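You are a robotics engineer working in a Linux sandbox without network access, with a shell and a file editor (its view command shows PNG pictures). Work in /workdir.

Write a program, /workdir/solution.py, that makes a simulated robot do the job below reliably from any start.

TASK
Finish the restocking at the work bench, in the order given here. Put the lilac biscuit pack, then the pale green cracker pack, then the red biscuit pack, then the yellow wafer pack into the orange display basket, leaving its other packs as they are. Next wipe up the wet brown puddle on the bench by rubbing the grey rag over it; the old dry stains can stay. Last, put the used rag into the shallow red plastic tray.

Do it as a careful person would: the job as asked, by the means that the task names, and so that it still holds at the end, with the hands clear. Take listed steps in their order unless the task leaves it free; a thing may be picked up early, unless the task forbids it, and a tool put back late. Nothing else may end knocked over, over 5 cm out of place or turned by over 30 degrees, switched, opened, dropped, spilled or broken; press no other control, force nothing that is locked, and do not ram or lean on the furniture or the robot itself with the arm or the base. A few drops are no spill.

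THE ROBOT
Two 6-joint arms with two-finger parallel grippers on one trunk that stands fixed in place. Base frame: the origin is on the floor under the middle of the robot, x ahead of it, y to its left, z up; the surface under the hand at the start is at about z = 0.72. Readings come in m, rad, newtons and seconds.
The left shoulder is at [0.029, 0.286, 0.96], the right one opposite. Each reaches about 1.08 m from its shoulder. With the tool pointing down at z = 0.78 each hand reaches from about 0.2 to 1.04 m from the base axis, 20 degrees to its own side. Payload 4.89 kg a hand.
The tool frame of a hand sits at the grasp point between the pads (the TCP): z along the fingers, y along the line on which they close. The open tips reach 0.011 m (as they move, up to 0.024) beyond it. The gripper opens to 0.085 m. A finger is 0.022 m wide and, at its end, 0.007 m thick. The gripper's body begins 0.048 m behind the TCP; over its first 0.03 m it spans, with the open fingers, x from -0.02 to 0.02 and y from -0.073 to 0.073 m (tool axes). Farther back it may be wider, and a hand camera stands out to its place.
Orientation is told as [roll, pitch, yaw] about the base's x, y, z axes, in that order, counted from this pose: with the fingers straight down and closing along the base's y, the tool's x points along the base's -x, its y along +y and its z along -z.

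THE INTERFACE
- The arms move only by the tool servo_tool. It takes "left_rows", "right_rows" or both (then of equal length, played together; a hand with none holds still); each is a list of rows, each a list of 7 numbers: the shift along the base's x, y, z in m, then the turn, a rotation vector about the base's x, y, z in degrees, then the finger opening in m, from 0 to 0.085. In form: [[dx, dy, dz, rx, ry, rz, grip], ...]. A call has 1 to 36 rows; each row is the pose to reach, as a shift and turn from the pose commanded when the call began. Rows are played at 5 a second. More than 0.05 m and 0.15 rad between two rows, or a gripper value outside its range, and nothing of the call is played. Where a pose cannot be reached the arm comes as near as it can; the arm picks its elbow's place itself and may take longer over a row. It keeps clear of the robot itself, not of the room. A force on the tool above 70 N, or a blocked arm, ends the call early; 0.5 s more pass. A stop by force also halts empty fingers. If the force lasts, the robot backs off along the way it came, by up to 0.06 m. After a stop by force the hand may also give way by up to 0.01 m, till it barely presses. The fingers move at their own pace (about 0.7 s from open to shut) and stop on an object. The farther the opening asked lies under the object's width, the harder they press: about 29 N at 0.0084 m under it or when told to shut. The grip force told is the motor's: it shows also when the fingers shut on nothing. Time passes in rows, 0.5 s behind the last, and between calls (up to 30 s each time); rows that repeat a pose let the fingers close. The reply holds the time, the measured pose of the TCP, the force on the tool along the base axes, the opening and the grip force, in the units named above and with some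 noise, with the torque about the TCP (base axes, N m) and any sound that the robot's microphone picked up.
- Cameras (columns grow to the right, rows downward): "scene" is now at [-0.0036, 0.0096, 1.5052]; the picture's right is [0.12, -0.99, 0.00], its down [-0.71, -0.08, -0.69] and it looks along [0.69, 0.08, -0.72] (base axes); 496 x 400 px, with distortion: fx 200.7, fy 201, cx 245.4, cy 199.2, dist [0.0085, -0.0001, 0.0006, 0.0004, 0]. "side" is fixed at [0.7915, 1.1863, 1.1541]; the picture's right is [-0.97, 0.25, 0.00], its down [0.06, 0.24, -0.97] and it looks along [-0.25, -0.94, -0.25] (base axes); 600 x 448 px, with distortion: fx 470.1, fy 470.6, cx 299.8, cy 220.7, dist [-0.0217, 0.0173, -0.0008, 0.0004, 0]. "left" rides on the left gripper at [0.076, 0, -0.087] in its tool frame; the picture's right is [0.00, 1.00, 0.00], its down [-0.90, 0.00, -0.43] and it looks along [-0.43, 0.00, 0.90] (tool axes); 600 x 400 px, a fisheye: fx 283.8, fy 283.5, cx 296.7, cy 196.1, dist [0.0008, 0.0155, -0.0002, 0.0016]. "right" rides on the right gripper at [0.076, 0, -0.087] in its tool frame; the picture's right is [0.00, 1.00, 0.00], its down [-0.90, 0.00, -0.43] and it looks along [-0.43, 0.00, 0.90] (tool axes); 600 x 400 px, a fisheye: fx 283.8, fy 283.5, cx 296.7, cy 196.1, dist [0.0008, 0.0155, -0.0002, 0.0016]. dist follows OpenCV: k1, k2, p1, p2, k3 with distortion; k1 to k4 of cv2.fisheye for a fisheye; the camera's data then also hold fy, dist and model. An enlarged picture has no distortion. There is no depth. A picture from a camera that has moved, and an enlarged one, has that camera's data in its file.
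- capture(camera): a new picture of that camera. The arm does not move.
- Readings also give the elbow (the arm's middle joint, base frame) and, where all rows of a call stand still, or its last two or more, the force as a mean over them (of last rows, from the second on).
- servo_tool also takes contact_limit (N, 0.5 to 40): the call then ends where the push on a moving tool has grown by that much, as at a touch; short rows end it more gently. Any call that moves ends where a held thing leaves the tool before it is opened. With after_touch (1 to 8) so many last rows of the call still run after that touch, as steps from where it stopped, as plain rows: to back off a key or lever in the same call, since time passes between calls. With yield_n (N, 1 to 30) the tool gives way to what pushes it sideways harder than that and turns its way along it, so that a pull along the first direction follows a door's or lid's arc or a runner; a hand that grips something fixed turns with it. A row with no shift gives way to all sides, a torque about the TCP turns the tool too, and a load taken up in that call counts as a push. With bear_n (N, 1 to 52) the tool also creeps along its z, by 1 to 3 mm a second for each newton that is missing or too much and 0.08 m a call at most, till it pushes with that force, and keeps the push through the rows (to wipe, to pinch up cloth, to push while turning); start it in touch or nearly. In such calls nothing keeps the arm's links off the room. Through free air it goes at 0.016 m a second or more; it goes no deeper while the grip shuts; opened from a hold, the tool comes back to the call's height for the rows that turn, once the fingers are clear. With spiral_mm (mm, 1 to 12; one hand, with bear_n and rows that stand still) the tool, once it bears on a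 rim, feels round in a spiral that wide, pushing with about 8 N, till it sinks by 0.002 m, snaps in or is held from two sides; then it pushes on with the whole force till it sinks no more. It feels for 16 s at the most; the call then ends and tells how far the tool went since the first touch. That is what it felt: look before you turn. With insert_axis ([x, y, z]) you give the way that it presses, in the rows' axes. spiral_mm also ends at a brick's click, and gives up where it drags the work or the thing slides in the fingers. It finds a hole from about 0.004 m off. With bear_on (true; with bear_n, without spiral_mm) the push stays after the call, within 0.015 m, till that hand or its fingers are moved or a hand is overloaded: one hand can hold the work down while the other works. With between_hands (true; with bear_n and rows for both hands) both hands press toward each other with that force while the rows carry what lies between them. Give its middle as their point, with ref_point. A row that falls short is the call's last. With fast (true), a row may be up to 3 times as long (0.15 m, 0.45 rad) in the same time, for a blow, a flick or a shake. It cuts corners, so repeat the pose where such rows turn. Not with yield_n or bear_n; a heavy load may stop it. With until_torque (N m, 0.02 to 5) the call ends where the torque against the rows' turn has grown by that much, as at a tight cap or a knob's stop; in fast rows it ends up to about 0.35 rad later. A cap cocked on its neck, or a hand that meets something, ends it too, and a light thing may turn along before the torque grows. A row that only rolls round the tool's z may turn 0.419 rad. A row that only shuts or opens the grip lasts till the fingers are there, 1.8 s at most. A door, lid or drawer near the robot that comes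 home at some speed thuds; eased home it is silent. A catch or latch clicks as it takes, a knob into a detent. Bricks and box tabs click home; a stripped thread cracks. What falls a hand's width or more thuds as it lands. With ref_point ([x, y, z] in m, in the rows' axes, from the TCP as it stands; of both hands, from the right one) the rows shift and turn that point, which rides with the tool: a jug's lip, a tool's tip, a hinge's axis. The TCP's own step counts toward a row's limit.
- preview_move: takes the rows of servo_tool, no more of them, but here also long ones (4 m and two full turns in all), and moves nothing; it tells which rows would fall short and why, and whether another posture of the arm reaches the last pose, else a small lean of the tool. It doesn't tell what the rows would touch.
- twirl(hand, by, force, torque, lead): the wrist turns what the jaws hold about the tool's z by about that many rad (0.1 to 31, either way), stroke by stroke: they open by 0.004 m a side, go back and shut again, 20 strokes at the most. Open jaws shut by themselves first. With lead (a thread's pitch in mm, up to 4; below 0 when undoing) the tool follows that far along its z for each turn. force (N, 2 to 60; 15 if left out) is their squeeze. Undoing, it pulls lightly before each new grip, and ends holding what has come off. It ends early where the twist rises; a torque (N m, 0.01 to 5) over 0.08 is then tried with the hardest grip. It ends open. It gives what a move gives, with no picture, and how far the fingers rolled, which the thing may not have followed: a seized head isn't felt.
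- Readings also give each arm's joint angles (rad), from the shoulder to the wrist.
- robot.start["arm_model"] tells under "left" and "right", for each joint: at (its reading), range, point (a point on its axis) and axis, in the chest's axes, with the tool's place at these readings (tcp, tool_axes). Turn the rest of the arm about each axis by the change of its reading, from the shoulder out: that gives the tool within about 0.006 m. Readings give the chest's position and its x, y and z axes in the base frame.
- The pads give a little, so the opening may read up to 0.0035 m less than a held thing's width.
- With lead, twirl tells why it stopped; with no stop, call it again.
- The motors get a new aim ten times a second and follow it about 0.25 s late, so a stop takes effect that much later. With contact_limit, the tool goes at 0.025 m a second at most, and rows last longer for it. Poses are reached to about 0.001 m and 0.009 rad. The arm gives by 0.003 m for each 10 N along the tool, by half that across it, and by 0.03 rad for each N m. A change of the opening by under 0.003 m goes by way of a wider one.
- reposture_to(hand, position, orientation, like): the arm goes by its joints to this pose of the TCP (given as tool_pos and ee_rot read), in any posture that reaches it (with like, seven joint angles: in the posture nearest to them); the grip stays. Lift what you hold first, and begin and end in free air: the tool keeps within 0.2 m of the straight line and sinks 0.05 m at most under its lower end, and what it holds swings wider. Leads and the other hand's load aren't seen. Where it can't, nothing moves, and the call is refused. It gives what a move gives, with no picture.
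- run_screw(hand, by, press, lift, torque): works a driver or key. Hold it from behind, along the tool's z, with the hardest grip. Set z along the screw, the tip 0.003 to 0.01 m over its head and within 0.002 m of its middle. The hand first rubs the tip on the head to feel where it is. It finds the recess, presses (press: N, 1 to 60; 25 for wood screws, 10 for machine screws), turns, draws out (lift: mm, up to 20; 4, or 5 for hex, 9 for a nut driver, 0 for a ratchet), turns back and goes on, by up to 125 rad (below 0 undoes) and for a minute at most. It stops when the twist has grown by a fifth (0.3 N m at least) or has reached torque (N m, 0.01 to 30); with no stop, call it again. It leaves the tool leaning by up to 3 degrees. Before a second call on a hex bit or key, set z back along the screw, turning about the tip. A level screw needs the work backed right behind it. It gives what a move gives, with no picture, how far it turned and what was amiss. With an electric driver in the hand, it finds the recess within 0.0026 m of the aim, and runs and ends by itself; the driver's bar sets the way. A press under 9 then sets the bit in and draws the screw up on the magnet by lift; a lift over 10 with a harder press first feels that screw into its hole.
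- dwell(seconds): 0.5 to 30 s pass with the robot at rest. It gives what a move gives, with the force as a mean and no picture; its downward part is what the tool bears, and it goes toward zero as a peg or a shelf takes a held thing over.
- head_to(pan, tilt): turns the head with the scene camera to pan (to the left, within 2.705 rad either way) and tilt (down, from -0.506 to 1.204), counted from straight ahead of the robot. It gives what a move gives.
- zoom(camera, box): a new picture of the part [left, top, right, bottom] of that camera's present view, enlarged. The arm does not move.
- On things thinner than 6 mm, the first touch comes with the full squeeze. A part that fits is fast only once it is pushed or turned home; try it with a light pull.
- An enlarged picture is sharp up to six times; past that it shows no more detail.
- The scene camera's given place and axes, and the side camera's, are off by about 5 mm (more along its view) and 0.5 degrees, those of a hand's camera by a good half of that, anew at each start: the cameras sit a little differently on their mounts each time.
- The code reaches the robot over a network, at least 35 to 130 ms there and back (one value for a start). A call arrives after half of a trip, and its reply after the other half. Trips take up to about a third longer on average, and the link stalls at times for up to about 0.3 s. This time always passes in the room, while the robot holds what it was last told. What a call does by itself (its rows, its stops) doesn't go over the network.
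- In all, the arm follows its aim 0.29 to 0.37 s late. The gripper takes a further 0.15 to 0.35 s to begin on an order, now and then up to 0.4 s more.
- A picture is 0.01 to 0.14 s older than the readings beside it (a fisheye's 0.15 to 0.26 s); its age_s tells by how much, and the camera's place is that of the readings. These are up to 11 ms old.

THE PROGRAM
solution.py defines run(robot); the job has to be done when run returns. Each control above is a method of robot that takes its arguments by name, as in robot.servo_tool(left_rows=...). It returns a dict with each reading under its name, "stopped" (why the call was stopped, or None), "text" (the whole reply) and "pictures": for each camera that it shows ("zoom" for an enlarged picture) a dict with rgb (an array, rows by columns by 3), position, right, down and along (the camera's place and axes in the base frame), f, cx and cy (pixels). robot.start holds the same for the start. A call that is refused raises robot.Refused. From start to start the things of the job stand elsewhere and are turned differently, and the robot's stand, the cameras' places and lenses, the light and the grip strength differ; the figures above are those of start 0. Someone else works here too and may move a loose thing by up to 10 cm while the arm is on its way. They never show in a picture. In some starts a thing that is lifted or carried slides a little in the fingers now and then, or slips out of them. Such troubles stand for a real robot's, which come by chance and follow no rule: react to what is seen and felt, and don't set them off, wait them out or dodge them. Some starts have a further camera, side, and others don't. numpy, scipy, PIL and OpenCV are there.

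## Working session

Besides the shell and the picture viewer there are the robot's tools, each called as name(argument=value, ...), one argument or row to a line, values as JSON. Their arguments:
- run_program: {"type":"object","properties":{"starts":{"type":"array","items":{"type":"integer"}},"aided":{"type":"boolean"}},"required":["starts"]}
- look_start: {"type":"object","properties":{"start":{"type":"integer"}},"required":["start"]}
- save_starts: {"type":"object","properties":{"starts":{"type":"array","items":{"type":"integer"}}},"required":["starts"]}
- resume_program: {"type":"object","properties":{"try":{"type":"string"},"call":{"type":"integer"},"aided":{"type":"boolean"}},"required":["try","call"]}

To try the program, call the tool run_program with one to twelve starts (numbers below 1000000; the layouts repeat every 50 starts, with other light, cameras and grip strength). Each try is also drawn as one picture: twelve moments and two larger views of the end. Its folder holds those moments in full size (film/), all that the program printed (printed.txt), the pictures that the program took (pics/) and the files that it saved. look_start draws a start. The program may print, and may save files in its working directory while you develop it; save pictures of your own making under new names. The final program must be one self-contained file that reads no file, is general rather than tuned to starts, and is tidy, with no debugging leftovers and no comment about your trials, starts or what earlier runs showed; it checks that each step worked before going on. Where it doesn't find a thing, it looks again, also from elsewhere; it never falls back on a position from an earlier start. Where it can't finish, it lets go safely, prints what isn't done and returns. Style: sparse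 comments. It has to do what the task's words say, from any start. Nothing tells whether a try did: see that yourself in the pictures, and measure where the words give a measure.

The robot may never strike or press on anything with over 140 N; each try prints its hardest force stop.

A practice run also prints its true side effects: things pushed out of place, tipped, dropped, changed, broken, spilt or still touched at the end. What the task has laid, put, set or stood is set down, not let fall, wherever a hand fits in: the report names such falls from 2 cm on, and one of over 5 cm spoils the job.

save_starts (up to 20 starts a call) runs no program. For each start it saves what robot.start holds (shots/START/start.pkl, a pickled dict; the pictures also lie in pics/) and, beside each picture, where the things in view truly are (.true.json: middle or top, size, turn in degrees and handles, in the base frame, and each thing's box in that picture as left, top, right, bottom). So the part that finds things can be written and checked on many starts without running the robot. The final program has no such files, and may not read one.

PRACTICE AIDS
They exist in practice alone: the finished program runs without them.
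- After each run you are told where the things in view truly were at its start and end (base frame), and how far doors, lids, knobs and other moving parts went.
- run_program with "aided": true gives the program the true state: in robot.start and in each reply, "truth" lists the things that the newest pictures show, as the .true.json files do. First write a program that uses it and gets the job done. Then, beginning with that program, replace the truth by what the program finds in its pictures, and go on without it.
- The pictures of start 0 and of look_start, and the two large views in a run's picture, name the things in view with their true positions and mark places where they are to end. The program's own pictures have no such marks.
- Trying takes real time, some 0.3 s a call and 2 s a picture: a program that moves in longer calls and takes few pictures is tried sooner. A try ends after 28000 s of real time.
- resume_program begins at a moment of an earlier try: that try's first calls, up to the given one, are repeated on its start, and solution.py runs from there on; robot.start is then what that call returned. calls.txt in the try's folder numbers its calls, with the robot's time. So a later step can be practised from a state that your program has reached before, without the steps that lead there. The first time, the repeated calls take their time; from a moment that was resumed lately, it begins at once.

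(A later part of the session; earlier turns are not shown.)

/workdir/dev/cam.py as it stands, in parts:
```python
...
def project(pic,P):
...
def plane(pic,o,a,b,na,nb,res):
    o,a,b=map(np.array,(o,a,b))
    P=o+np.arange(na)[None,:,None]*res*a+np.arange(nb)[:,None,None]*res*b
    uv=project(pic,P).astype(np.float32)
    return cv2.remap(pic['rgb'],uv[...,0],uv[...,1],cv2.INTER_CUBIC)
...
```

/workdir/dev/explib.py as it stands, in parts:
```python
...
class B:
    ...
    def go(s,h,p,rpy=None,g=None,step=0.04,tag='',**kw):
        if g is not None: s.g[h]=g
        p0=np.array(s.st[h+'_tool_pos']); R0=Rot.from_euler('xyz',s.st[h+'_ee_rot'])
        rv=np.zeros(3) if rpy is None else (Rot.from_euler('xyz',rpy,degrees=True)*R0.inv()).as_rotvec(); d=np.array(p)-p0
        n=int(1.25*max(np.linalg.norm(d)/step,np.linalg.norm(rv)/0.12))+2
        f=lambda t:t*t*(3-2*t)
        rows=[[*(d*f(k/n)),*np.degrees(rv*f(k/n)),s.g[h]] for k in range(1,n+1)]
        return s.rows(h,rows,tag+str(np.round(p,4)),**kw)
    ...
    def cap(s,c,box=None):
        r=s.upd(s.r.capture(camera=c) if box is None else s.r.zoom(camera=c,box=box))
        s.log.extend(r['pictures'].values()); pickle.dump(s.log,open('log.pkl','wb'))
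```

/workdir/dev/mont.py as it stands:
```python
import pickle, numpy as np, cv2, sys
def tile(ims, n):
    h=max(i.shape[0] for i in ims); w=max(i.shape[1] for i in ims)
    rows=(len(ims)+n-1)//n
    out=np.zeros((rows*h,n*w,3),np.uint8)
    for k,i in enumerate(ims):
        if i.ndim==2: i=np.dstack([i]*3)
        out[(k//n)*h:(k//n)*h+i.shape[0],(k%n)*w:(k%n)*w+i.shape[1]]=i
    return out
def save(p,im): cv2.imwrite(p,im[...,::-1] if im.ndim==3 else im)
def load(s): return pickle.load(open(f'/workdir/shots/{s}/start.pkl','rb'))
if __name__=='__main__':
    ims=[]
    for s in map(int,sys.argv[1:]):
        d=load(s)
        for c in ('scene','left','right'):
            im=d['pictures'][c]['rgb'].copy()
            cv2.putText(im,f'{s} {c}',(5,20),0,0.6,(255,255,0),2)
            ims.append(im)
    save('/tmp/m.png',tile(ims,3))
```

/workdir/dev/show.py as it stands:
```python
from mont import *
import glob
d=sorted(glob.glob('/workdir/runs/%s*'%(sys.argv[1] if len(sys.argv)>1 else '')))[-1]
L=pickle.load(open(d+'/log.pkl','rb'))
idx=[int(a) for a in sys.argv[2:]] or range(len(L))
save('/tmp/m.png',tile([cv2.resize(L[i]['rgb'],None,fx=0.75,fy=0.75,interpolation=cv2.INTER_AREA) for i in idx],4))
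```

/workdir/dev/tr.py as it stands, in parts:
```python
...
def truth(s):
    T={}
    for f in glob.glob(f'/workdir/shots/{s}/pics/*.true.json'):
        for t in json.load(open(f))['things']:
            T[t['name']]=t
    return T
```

resume_program(
  try="005_start0",
  call=58,
  aided=true,
)

```text
start 0: the program ran to its end; ended at 121 s after 27 calls; force stops 0; side effects: none; picture: runs/006_start0/film.png
truly, at the start (base frame, m): tea biscuit pack middle [0.72, -0.229, 0.725], turned 114.0 degrees; orange display basket top [1.01, 0.018, 0.726], turned 90.0 degrees; cracker pack middle [0.362, -0.273, 0.725], turned -16.0 degrees; cream biscuit pack middle [0.515, -0.06, 0.727], turned -120.0 degrees; wafer pack middle [0.568, -0.36, 0.725], turned 23.0 degrees; dust rag middle [0.726, 0.387, 0.733], its own corners [[0.728, 0.364, 0.723], [0.596, 0.392, 0.723], [0.79, 0.519, 0.724], [0.815, 0.286, 0.725]], 62% lying open; red tray top [0.436, 0.462, 0.724], turned 37.0 degrees
truly, at the end (base frame, m): tea biscuit pack middle [0.601, -0.201, 0.725], turned 114.0 degrees; orange display basket top [1.03, 0.013, 0.726], turned 87.0 degrees; cracker pack middle [0.362, -0.273, 0.725], turned -16.0 degrees; cream biscuit pack middle [0.515, -0.06, 0.727], turned -120.0 degrees; wafer pack middle [0.568, -0.36, 0.725], turned 23.0 degrees; dust rag middle [0.431, 0.462, 0.747], its own corners [[0.434, 0.475, 0.75], [0.389, 0.418, 0.726], [0.42, 0.473, 0.727], [0.48, 0.455, 0.732]], 23% lying open; red tray top [0.436, 0.462, 0.724], turned 37.0 degrees; cake bar middle [0.915, 0.153, 0.752], turned 87.0 degrees; cake bar middle [0.935, 0.152, 0.752], turned 87.0 degrees; cake bar middle [0.955, 0.15, 0.752], turned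 87.0 degrees; cake bar middle [0.974, 0.152, 0.752], turned 87.0 degrees; display basket middle [1.024, 0.014, 0.802], turned 87.0 degrees; sandwich biscuit pack middle [0.934, -0.088, 0.753], turned 85.0 degrees; sandwich biscuit pack middle [0.918, -0.09, 0.753], turned 85.0 degrees; sandwich biscuit pack middle [0.949, -0.091, 0.753], turned 86.0 degrees; sandwich biscuit pack middle [0.964, -0.094, 0.753], turned 86.0 degrees
455, 0.7684] [0.0, 0.0, 0.644] F [-0.1, 0.1, 1.5] w 0.0181 21.9 stopped in row 9 (left hand): the force on the tool changed by as much as was asked; the commanded pose now lies on the row's line, as far along as the tool got 
    ["stopped in row 9 (left hand): the force on the tool changed by as much as was asked; the commanded pose now lies on the row's line, as far along as the tool got"]
grip 92.3 [0.4361, 0.4548, 0.7682] [-0.002, 0.0, 0.644] F [0.0, -1.3, -0.3] w 0.0552 0.1 None 
[0.436 0.455 0.98 ] 94.7 [0.4354, 0.4542, 0.9793] [-0.002, -0.002, 0.644] F [0.3, -0.4, -0.3] w 0.0552 0.0 None 
{'name': 'dust rag', 'centre': [0.431, 0.462, 0.747], 'corners': [[0.352, 0.452, 0.742], [0.39, 0.394, 0.734], [0.506, 0.509, 0.727], [0.473, 0.555, 0.732]], 'top_z': 0.784, 'own_corners': [[0.434, 0.475, 0.75], [0.389, 0.418, 0.726], [0.42, 0.473, 0.727], [0.48, 0.455, 0.732]], 'lies_open': 0.23}
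{'name': 'dust rag', 'centre': [0.431, 0.462, 0.747], 'corners': [[0.352, 0.452, 0.742], [0.39, 0.394, 0.734], [0.506, 0.509, 0.727], [0.473, 0.555, 0.732]], 'top_z': 0.784, 'own_corners': [[0.434, 0.475, 0.75], [0.389, 0.418, 0.726], [0.42, 0.473, 0.727], [0.48, 0.455, 0.732]], 'lies_open': 0.23}
[0.77 0.1  1.  ] 104.8 [0.7703, 0.1003, 0.9991] [0.004, 0.002, 0.0] F [0.4, 0.1, -0.5] w 0.0001 23.5 None 
[0.77 0.1  0.88] 106.6 [0.7689, 0.1002, 0.8816] [-0.004, -0.004, 0.002] F [0.1, 0.0, -0.4] w 0.0001 23.2 None 
[0.83 0.1  0.88] 110.8 [0.8305, 0.1001, 0.8799] [-0.004, -0.005, 0.002] F [-1.9, -1.1, 1.1] w 0.0001 23.3 None 
[0.77 0.1  0.88] 112.1 [0.7698, 0.0997, 0.8802] [0.004, 0.003, 0.002] F [0.8, -0.5, 0.5] w 0.0001 23.5 None 
[0.77 0.1  1.  ] 113.9 [0.769, 0.0996, 0.9992] [-0.003, -0.002, -0.005] F [-0.8, -0.4, -0.4] w 0.0001 23.4 None 
{'name': 'orange display basket', 'top': [1.03, 0.013, 0.726], 'size': [0.36, 0.25], 'yaw': 87.0}
[0.92 0.24 0.93] 116.5 [0.9218, 0.241, 0.9309] [0.004, 0.005, 0.003] F [0.3, 1.0, 0.6] w 0.0001 23.7 None 
[0.92 0.24 0.88] 119.7 [0.921, 0.2406, 0.9076] [0.005, 0.004, 0.003] F [0.3, 0.4, 1.5] w 0.0001 23.2 stopped in row 13 (left hand): the force on the tool changed by as much as was asked; the commanded pose now lies on the row's line, as far along as the tool got 
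    ["stopped in row 13 (left hand): the force on the tool changed by as much as was asked; the commanded pose now lies on the row's line, as far along as the tool got"]
[0.9  0.24 0.98] 121.3 [0.8998, 0.24, 0.9814] [-0.005, 0.002, 0.003] F [0.3, 0.1, -0.7] w 0.0001 23.3 None
```

```bash
cd /workdir/dev; python3 show.py
```

```text
(no output)
```

View /tmp/m.png

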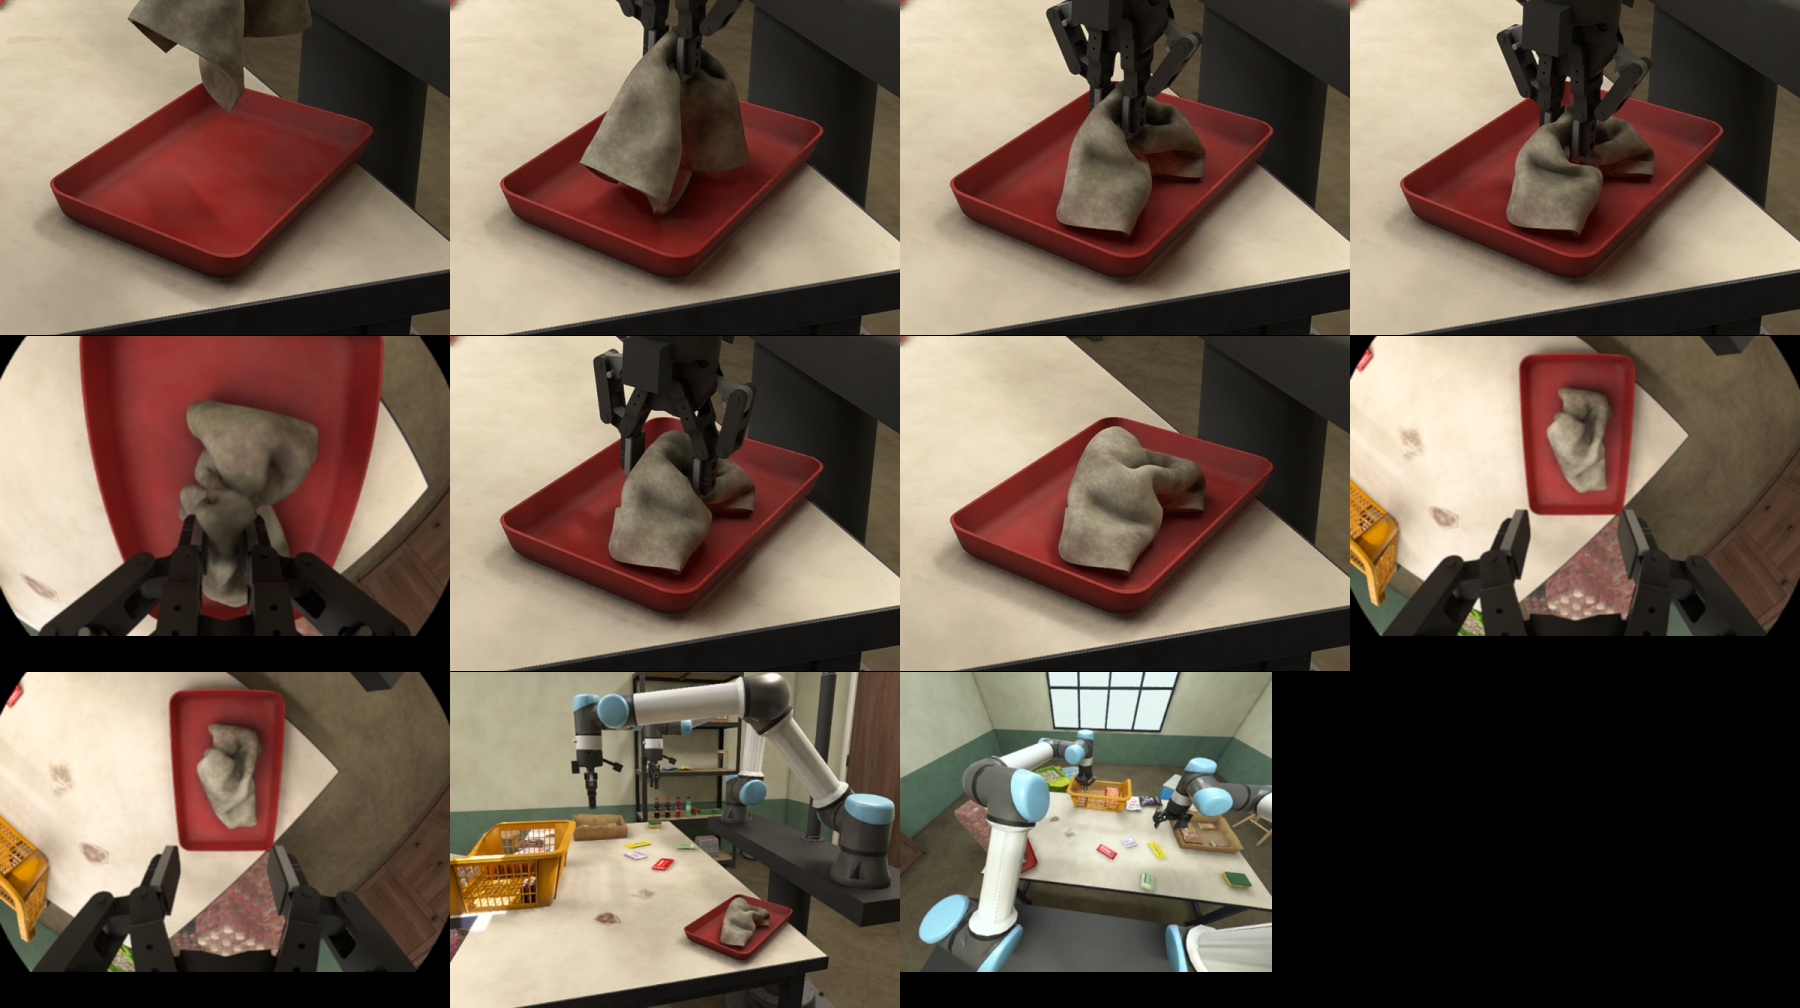

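```bash
cd /workdir; cat dev/explib.py - > solution.py <<'E'
def run(robot):
    b=B(robot); b.say=lambda *a:None
    b.go('left',[0.5,0.45,1.08],[0,0,0]); b.go('right',[0.45,-0.42,1.08],[0,0,0])
    b.cap('scene')
    t=b.T['orange display basket']; c=np.array(t['top'])
    for h,s in (('left',1),('right',-1)):
        S=np.array([0.06,0.42*s]); d=c[:2]-S; az=np.degrees(np.arctan2(d[1],d[0])); u=d/np.linalg.norm(d)
        if s==1:
            b.go(h,[*(S+0.92*u),1.05],[0,-10,az]); b.cap(h)
        else:
            b.go(h,[*(S+0.7*u),1.05],[0,0,az-80])
            b.go(h,[*(S+0.90*u),1.04],[0,8,az-165]); b.cap(h)
            break
        b.go(h,[0.5,0.45*s,1.08],[0,0,0])
    pickle.dump(b.T,open('T.pkl','wb'))
E
```

```text
(no output)
```

run_program(
  starts=[1,2,5,17,29,34],
  aided=true,
)

```text
start 1: the program ran to its end; ended at 23 s after 9 calls; force stops 0; side effects: none; picture: runs/007_start1/film.png
truly, at the start (base frame, m): tea biscuit pack middle [0.64, -0.043, 0.725], turned -68.0 degrees; orange display basket top [0.91, -0.032, 0.726], turned 90.0 degrees; cracker pack middle [0.298, -0.107, 0.725], turned -47.0 degrees; cream biscuit pack middle [0.452, -0.256, 0.727], turned -169.0 degrees; wafer pack middle [0.503, -0.436, 0.725], turned -10.0 degrees; dust rag middle [0.626, 0.337, 0.733], its own corners [[0.628, 0.314, 0.723], [0.496, 0.342, 0.723], [0.69, 0.469, 0.724], [0.715, 0.236, 0.725]], 62% lying open; red tray top [0.312, 0.311, 0.724], turned 123.0 degrees; sandwich biscuit pack middle [0.804, -0.141, 0.753], turned 88.0 degrees; sandwich biscuit pack middle [0.819, -0.138, 0.753], turned 88.0 degrees; sandwich biscuit pack middle [0.835, -0.14, 0.753], turned 88.0 degrees; sandwich biscuit pack middle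 [0.85, -0.142, 0.753], turned 88.0 degrees; sandwich biscuit pack middle [0.866, -0.141, 0.753], turned 88.0 degrees; crisp bag middle [0.895, -0.309, 0.741], turned 91.0 degrees; sandwich biscuit pack middle [0.882, -0.145, 0.753], turned 89.0 degrees; sandwich biscuit pack middle [0.897, -0.144, 0.753], turned 89.0 degrees; sandwich biscuit pack middle [0.913, -0.14, 0.753], turned 89.0 degrees
truly, at the end (base frame, m): tea biscuit pack middle [0.64, -0.043, 0.725], turned -68.0 degrees; orange display basket top [0.91, -0.032, 0.726], turned 90.0 degrees; cracker pack middle [0.298, -0.107, 0.725], turned -47.0 degrees; cream biscuit pack middle [0.452, -0.256, 0.727], turned -169.0 degrees; wafer pack middle [0.503, -0.436, 0.725], turned -10.0 degrees; dust rag middle [0.626, 0.337, 0.733], its own corners [[0.628, 0.314, 0.723], [0.496, 0.342, 0.723], [0.69, 0.469, 0.724], [0.715, 0.236, 0.725]], 62% lying open; red tray top [0.312, 0.311, 0.724], turned 123.0 degrees; display basket middle [0.904, -0.032, 0.802], turned 90.0 degrees; sandwich biscuit pack middle [0.866, -0.141, 0.753], turned 88.0 degrees; sandwich biscuit pack middle [0.882, -0.145, 0.753], turned 89.0 degrees; sandwich biscuit pack middle [0.85, -0.142, 0.753], turned 88.0 degrees; sandwich biscuit pack middle [0.897, -0.144, 0.753], turned 89.0 degrees; sandwich biscuit pack middle [0.913, -0.14, 0.753], turned 89.0 degrees; sandwich biscuit pack middle [0.835, -0.14, 0.753], turned 88.0 degrees; sandwich biscuit pack middle [0.928, -0.14, 0.753], turned 89.0 degrees; sandwich biscuit pack middle [0.819, -0.138, 0.753], turned 88.0 degrees

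start 2: the program ran to its end; ended at 23 s after 9 calls; force stops 0; side effects: none; picture: runs/007_start2/film.png
truly, at the start (base frame, m): tea biscuit pack middle [0.617, 0.033, 0.725], turned -168.0 degrees; orange display basket top [0.96, -0.082, 0.726], turned 90.0 degrees; cracker pack middle [0.389, -0.135, 0.725], turned -56.0 degrees; cream biscuit pack middle [0.331, -0.284, 0.727], turned 60.0 degrees; wafer pack middle [0.685, -0.157, 0.725], turned -22.0 degrees; dust rag middle [0.676, 0.287, 0.733], its own corners [[0.678, 0.264, 0.723], [0.546, 0.292, 0.723], [0.74, 0.419, 0.724], [0.765, 0.186, 0.725]], 62% lying open; red tray top [0.378, 0.284, 0.724], turned -89.0 degrees
truly, at the end (base frame, m): tea biscuit pack middle [0.617, 0.033, 0.725], turned -168.0 degrees; orange display basket top [0.96, -0.082, 0.726], turned 90.0 degrees; cracker pack middle [0.389, -0.135, 0.725], turned -56.0 degrees; cream biscuit pack middle [0.331, -0.284, 0.727], turned 60.0 degrees; wafer pack middle [0.685, -0.157, 0.725], turned -22.0 degrees; dust rag middle [0.676, 0.287, 0.733], its own corners [[0.678, 0.264, 0.723], [0.546, 0.292, 0.723], [0.74, 0.419, 0.724], [0.765, 0.186, 0.725]], 62% lying open; red tray top [0.378, 0.284, 0.724], turned -89.0 degrees; display basket middle [0.954, -0.082, 0.802], turned 90.0 degrees; sandwich biscuit pack middle [0.885, -0.19, 0.753], turned 88.0 degrees; sandwich biscuit pack middle [0.9, -0.192, 0.753], turned 88.0 degrees; sandwich biscuit pack middle [0.916, -0.191, 0.753], turned 88.0 degrees; sandwich biscuit pack middle [0.869, -0.188, 0.753], turned 88.0 degrees; sandwich biscuit pack middle [0.932, -0.195, 0.753], turned 89.0 degrees; sandwich biscuit pack middle [0.854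, -0.191, 0.753], turned 88.0 degrees; sandwich biscuit pack middle [0.947, -0.194, 0.753], turned 89.0 degrees; sandwich biscuit pack middle [0.963, -0.19, 0.753], turned 89.0 degrees

start 5: the program crashed; ended at 5 s after 3 calls; force stops 0; side effects: none; picture: runs/007_start5/film.png
truly, at the start (base frame, m): tea biscuit pack middle [0.607, -0.031, 0.725], turned 22.0 degrees; cracker pack middle [0.499, -0.326, 0.725], turned 13.0 degrees; cream biscuit pack middle [0.364, -0.367, 0.727], turned -166.0 degrees; wafer pack middle [0.774, -0.336, 0.725], turned 96.0 degrees; dust rag middle [0.726, 0.387, 0.733], its own corners [[0.728, 0.364, 0.723], [0.596, 0.393, 0.723], [0.79, 0.52, 0.724], [0.815, 0.287, 0.725]], 62% lying open; red tray top [0.464, 0.5, 0.724], turned -105.0 degrees
truly, at the end (base frame, m): tea biscuit pack middle [0.607, -0.031, 0.725], turned 22.0 degrees; cracker pack middle [0.499, -0.326, 0.725], turned 13.0 degrees; cream biscuit pack middle [0.364, -0.367, 0.727], turned -166.0 degrees; wafer pack middle [0.774, -0.336, 0.725], turned 96.0 degrees; dust rag middle [0.726, 0.387, 0.733], its own corners [[0.728, 0.364, 0.723], [0.596, 0.393, 0.723], [0.79, 0.52, 0.724], [0.815, 0.287, 0.725]], 62% lying open; red tray top [0.464, 0.5, 0.724], turned -105.0 degrees; plastic tray middle [0.464, 0.5, 0.734], turned -105.0 degrees
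Traceback (most recent call last):
  File "solution.py", line 36, in run
    t=b.T['orange display basket']; c=np.array(t['top'])
      ~~~^^^^^^^^^^^^^^^^^^^^^^^^^
KeyError: 'orange display basket'

start 17: the program ran to its end; ended at 22 s after 9 calls; force stops 0; side effects: none; picture: runs/007_start17/film.png
truly, at the start (base frame, m): tea biscuit pack middle [0.747, -0.278, 0.725], turned -154.0 degrees; orange display basket top [0.924, 0.011, 0.726], turned 2.0 degrees; cracker pack middle [0.446, -0.215, 0.725], turned 36.0 degrees; cream biscuit pack middle [0.388, -0.395, 0.727], turned 129.0 degrees; wafer pack middle [0.762, -0.424, 0.725], turned 119.0 degrees; dust rag middle [0.726, 0.337, 0.733], its own corners [[0.728, 0.314, 0.723], [0.596, 0.342, 0.723], [0.79, 0.469, 0.724], [0.815, 0.236, 0.725]], 62% lying open; red tray top [0.417, 0.353, 0.724], turned -153.0 degrees; sandwich biscuit pack middle [0.812, 0.114, 0.753], turned 0.0 degrees; sandwich biscuit pack middle [0.814, 0.083, 0.753], turned 0.0 degrees; sandwich biscuit pack middle [0.812, 0.067, 0.753], turned 0.0 degrees; sandwich biscuit pack middle [0.815, 0.099, 0.753], turned 0.0 degrees; sandwich biscuit pack middle [0.813, 0.052, 0.753], turned 0.0 degrees; sandwich biscuit pack middle [0.811, 0.036, 0.753], turned 1.0 degrees
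truly, at the end (base frame, m): tea biscuit pack middle [0.747, -0.278, 0.725], turned -154.0 degrees; orange display basket top [0.924, 0.011, 0.726], turned 2.0 degrees; cracker pack middle [0.446, -0.215, 0.725], turned 36.0 degrees; cream biscuit pack middle [0.388, -0.395, 0.727], turned 129.0 degrees; wafer pack middle [0.762, -0.424, 0.725], turned 119.0 degrees; dust rag middle [0.726, 0.337, 0.733], its own corners [[0.728, 0.314, 0.723], [0.596, 0.342, 0.723], [0.79, 0.469, 0.724], [0.815, 0.236, 0.725]], 62% lying open; red tray top [0.417, 0.353, 0.724], turned -153.0 degrees; display basket middle [0.924, 0.017, 0.802], turned 2.0 degrees; sandwich biscuit pack middle [0.817, -0.011, 0.753], turned 1.0 degrees; sandwich biscuit pack middle [0.813, -0.026, 0.753], turned 0.0 degrees; sandwich biscuit pack middle [0.816, 0.005, 0.753], turned 0.0 degrees; sandwich biscuit pack middle [0.816, -0.042, 0.753], turned 0.0 degrees; sandwich biscuit pack middle [0.814, -0.058, 0.753], turned 0.0 degrees; sandwich biscuit pack middle [0.812, 0.02, 0.753], turned 1.0 degrees; sandwich biscuit pack middle [0.829, -0.073, 0.753], turned 0.0 degrees; sandwich biscuit pack middle [0.811, 0.036, 0.753], turned 1.0 degrees

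start 29: the program ran to its end; ended at 21 s after 9 calls; force stops 0; side effects: none; picture: runs/007_start29/film.png
truly, at the start (base frame, m): tea biscuit pack middle [0.666, -0.254, 0.725], turned -84.0 degrees; orange display basket top [0.931, 0.011, 0.726], turned -179.0 degrees; cracker pack middle [0.512, -0.441, 0.725], turned 147.0 degrees; cream biscuit pack middle [0.48, -0.202, 0.727], turned 101.0 degrees; wafer pack middle [0.77, -0.358, 0.725], turned -167.0 degrees; dust rag middle [0.726, 0.337, 0.733], its own corners [[0.728, 0.314, 0.723], [0.596, 0.343, 0.723], [0.79, 0.47, 0.724], [0.815, 0.237, 0.725]], 62% lying open; red tray top [0.453, 0.409, 0.724], turned 94.0 degrees
truly, at the end (base frame, m): tea biscuit pack middle [0.666, -0.254, 0.725], turned -84.0 degrees; orange display basket top [0.931, 0.011, 0.726], turned -179.0 degrees; cracker pack middle [0.512, -0.441, 0.725], turned 147.0 degrees; cream biscuit pack middle [0.48, -0.202, 0.727], turned 101.0 degrees; wafer pack middle [0.77, -0.358, 0.725], turned -167.0 degrees; dust rag middle [0.726, 0.337, 0.733], its own corners [[0.728, 0.314, 0.723], [0.596, 0.343, 0.723], [0.79, 0.47, 0.724], [0.815, 0.237, 0.725]], 62% lying open; red tray top [0.453, 0.409, 0.724], turned 94.0 degrees; display basket middle [0.931, 0.005, 0.802], turned -179.0 degrees; cake bar middle [0.796, -0.054, 0.752], turned -179.0 degrees; cake bar middle [0.8, -0.074, 0.752], turned -178.0 degrees; cake bar middle [0.8, -0.094, 0.752], turned -178.0 degrees; cake bar middle [0.801, -0.113, 0.752], turned -179.0 degrees; sandwich biscuit pack middle [1.041, -0.03, 0.753], turned 180.0 degrees; sandwich biscuit pack middle [1.039, 0.016, 0.753], turned 180.0 degrees; sandwich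 biscuit pack middle [1.043, 0.001, 0.753], turned -180.0 degrees; sandwich biscuit pack middle [1.042, -0.046, 0.753], turned 180.0 degrees

start 34: the program ran to its end; ended at 23 s after 9 calls; force stops 0; side effects: none; picture: runs/007_start34/film.png
truly, at the start (base frame, m): tea biscuit pack middle [0.536, -0.1, 0.725], turned -36.0 degrees; orange display basket top [0.906, -0.047, 0.726], turned 175.0 degrees; cracker pack middle [0.455, -0.264, 0.725], turned 4.0 degrees; cream biscuit pack middle [0.315, -0.208, 0.727], turned 72.0 degrees; wafer pack middle [0.601, -0.443, 0.725], turned 151.0 degrees; dust rag middle [0.676, 0.287, 0.733], its own corners [[0.678, 0.264, 0.723], [0.546, 0.293, 0.723], [0.74, 0.42, 0.724], [0.765, 0.187, 0.725]], 62% lying open; red tray top [0.388, 0.372, 0.724], turned -163.0 degrees; crisp bag middle [0.675, -0.69, 0.745], turned 94.0 degrees
truly, at the end (base frame, m): tea biscuit pack middle [0.536, -0.1, 0.725], turned -36.0 degrees; orange display basket top [0.906, -0.047, 0.726], turned 175.0 degrees; cracker pack middle [0.455, -0.264, 0.725], turned 4.0 degrees; cream biscuit pack middle [0.315, -0.208, 0.727], turned 72.0 degrees; wafer pack middle [0.601, -0.443, 0.725], turned 151.0 degrees; dust rag middle [0.676, 0.287, 0.733], its own corners [[0.678, 0.264, 0.723], [0.546, 0.293, 0.723], [0.74, 0.42, 0.724], [0.765, 0.187, 0.725]], 62% lying open; red tray top [0.388, 0.372, 0.724], turned -163.0 degrees; display basket middle [0.905, -0.053, 0.802], turned 175.0 degrees; cake bar middle [0.764, -0.097, 0.752], turned 175.0 degrees; sandwich biscuit pack middle [1.013, -0.054, 0.753], turned 173.0 degrees; cake bar middle [0.766, -0.116, 0.752], turned 175.0 degrees; sandwich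 biscuit pack middle [1.015, -0.038, 0.753], turned 174.0 degrees; sandwich biscuit pack middle [1.016, -0.07, 0.753], turned 174.0 degrees; sandwich biscuit pack middle [1.01, -0.101, 0.753], turned 173.0 degrees; sandwich biscuit pack middle [1.015, -0.085, 0.753], turned 173.0 degrees; sandwich biscuit pack middle [1.01, -0.116, 0.753], turned 173.0 degrees
```

```bash
cd /workdir/dev; python3 -c "
from mont import *; from cam import *
ims=[]
for s in (1,2,17,29,34):
    L=pickle.load(open(f'../runs/007_start{s}/log.pkl','rb')); t=pickle.load(open(f'../runs/007_start{s}/T.pkl','rb'))['orange display basket']
    a=np.radians(t['yaw']); ex=np.array([np.cos(a),np.sin(a),0]); ey=np.array([-np.sin(a),np.cos(a),0])
    for i in (1,2):
        im=plane(L[i],np.array(t['top'])+0.22*ex-0.16*ey,-ex,ey,352,256,0.00125); ims.append(im)
        hsv=cv2.cvtColor(im.astype(np.float32)/255,cv2.COLOR_RGB2HSV)
        h=(hsv[...,0]+180)%360-180
        ims.append((cv2.applyColorMap(np.clip(h*4.5,0,255).astype(np.uint8),cv2.COLORMAP_JET)[...,::-1]*np.clip(hsv[...,1:2]*1.3,0,1)).astype(np.uint8))
save('/tmp/m.png',tile(ims,4))
"
```

```text
(no output)
```

View /tmp/m.png

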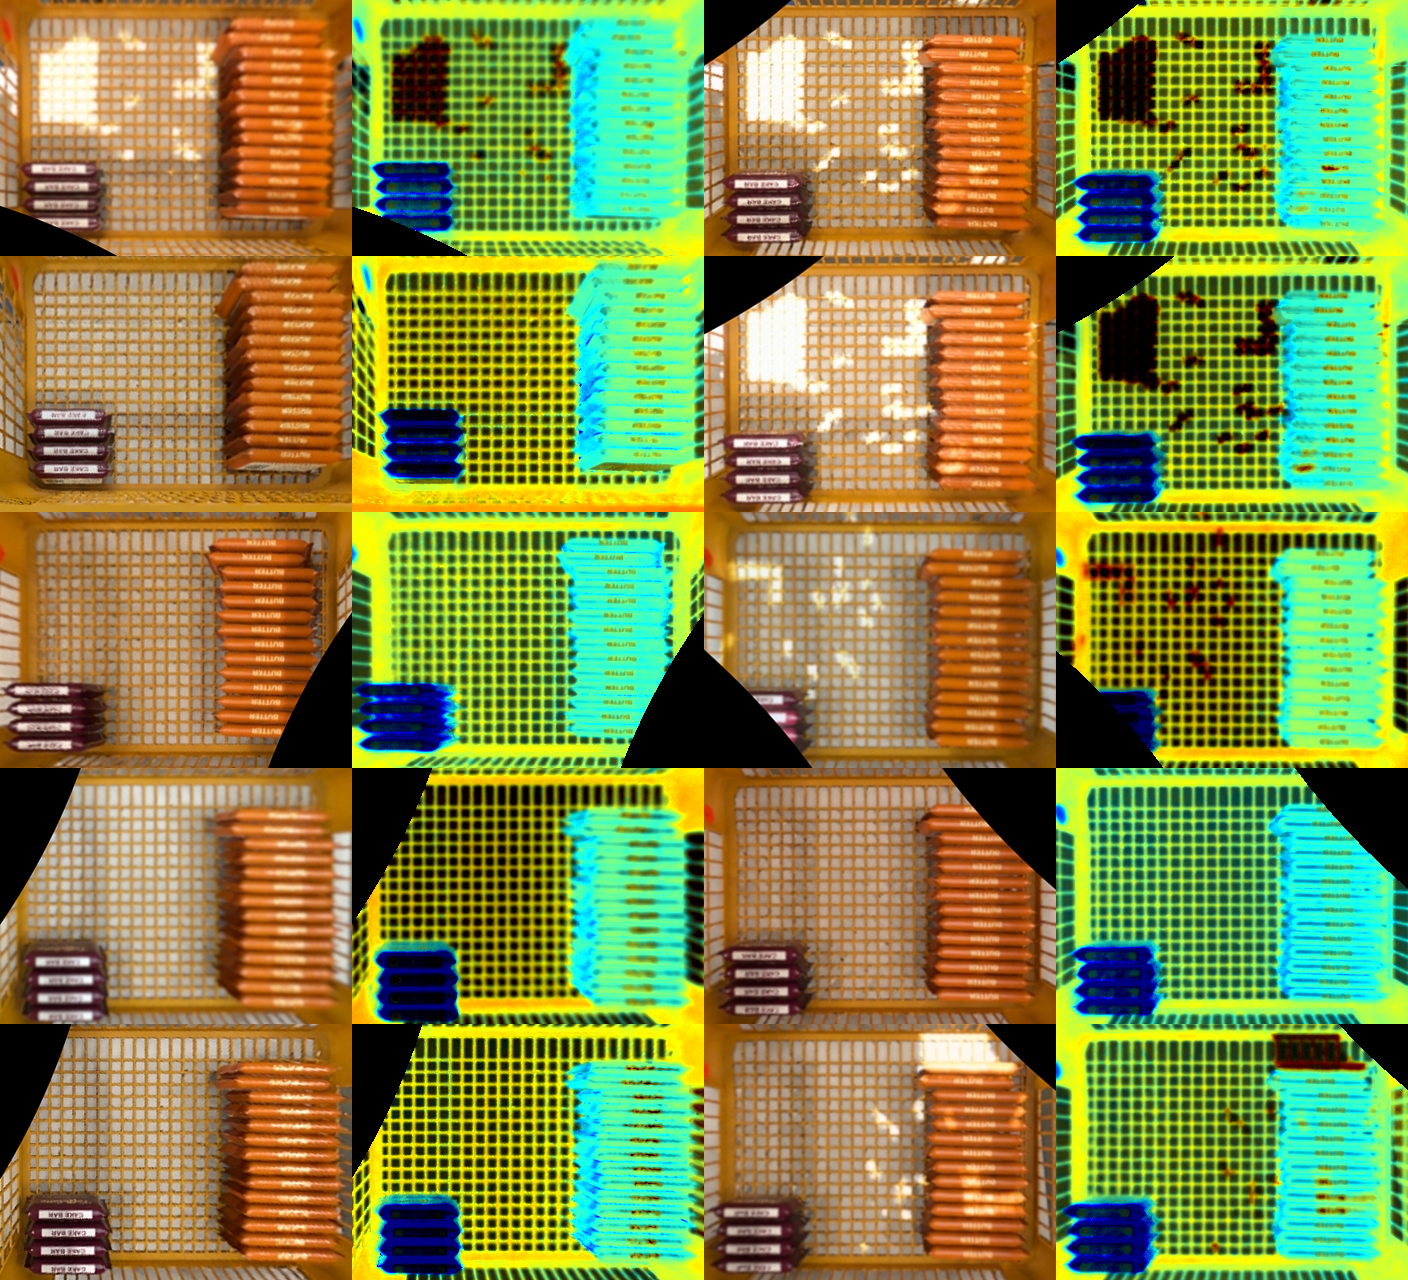

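```bash
cd /workdir/dev; python3 - <<'E'
from mont import *; from cam import *; from tr import *
import collections
R=collections.defaultdict(list); W=[]
for s in range(40):
    d=load(s);T=truth(s)
    rag=np.array(T['dust rag']['centre'])
    for c,p in d['pictures'].items():
        im=plane(p,[0.3,-0.5,0.72],[0,1,0],[1,0,0],90,50,0.01).reshape(-1,3).astype(float)
        ok=(im.min(1)>0.6*im.max(1))&(im.max(1)>90); w=np.median(im[ok],0); W.append(w)
        pts={n:(T[n].get('centre') or T[n]['top']) for n in ['tea biscuit pack','cracker pack','cream biscuit pack','wafer pack','dust rag','red tray']}
        pts['puddle']=rag+[0.4915-0.726,0.139-0.387,-0.013]; pts['box']=rag+[0,-1.12,-0.01]
        if s not in (17,29,34,35): pts['rim']=rag+[0.828-0.726,-0.37,0.15]
        for n,q in pts.items():
            uv=project(p,q)
            if not(15<uv[0]<p['rgb'].shape[1]-15 and 15<uv[1]<(230 if c in('left','right') else 380)): continue
            k=0.004 if n=='rim' else 0.02
            v=np.median(plane(p,np.array(q)+[-k,-k,0.004*('pack' in n)],[0,1,0],[1,0,0],20,20,k/10).reshape(-1,3),0)/w
            hsv=cv2.cvtColor(v[None,None].astype(np.float32),cv2.COLOR_RGB2HSV)[0,0]
            if hsv[0]>330: hsv[0]-=360
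            R[n,c=='side'].append([*hsv,*v])
np.set_printoptions(precision=2,suppress=True,linewidth=200)
print(np.percentile(W,[0,50,100],axis=0))
for k,v in sorted(R.items()):
    if not k[1]: print(k[0],len(v),*np.percentile(v,[2,10,50,90,98],axis=0).T[:3], np.median(v,0)[3:])
E
```

```text
[[166.  156.  139. ]
 [204.5 193.  174. ]
 [254.  243.  219. ]]
box 89 [35.7  36.35 37.68 38.78 39.3 ] [0.28 0.28 0.29 0.3  0.31] [0.67 0.69 0.72 0.74 0.75] [0.72 0.64 0.51]
cracker pack 108 [124.35 128.93 133.61 148.89 160.06] [0.12 0.13 0.15 0.16 0.16] [0.82 0.84 0.97 1.08 1.12] [0.83 0.97 0.87]
cream biscuit pack 103 [-8.68 -4.02  1.39  3.3   4.57] [0.43 0.52 0.75 0.85 0.87] [0.77 0.85 0.98 1.09 1.12] [0.98 0.27 0.24]
dust rag 114 [34.39 38.23 50.96 83.5  94.54] [0.02 0.02 0.04 0.08 0.1 ] [0.42 0.46 0.58 0.8  0.83] [0.58 0.58 0.56]
puddle 118 [25.63 27.75 32.94 33.99 34.69] [0.23 0.26 0.51 0.57 0.58] [0.58 0.6  0.67 0.76 0.78] [0.67 0.52 0.33]
red tray 95 [-2.87 -2.49 -1.51 -0.55 -0.11] [0.6  0.62 0.66 0.7  0.72] [0.6  0.62 0.67 0.75 0.79] [0.67 0.23 0.24]
rim 40 [33.07 36.95 38.97 40.25 42.41] [0.52 0.56 0.65 0.79 0.84] [0.81 0.84 0.99 1.08 1.1 ] [0.99 0.77 0.35]
tea biscuit pack 117 [229.06 234.51 241.46 247.44 249.08] [0.12 0.13 0.15 0.16 0.17] [1.06 1.1  1.19 1.28 1.32] [1.02 1.02 1.19]
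wafer pack 113 [55.66 56.34 57.81 60.49 66.6 ] [0.35 0.4  0.7  0.83 0.87] [0.91 0.93 1.03 1.1  1.13] [1.03 1.   0.3 ]
```

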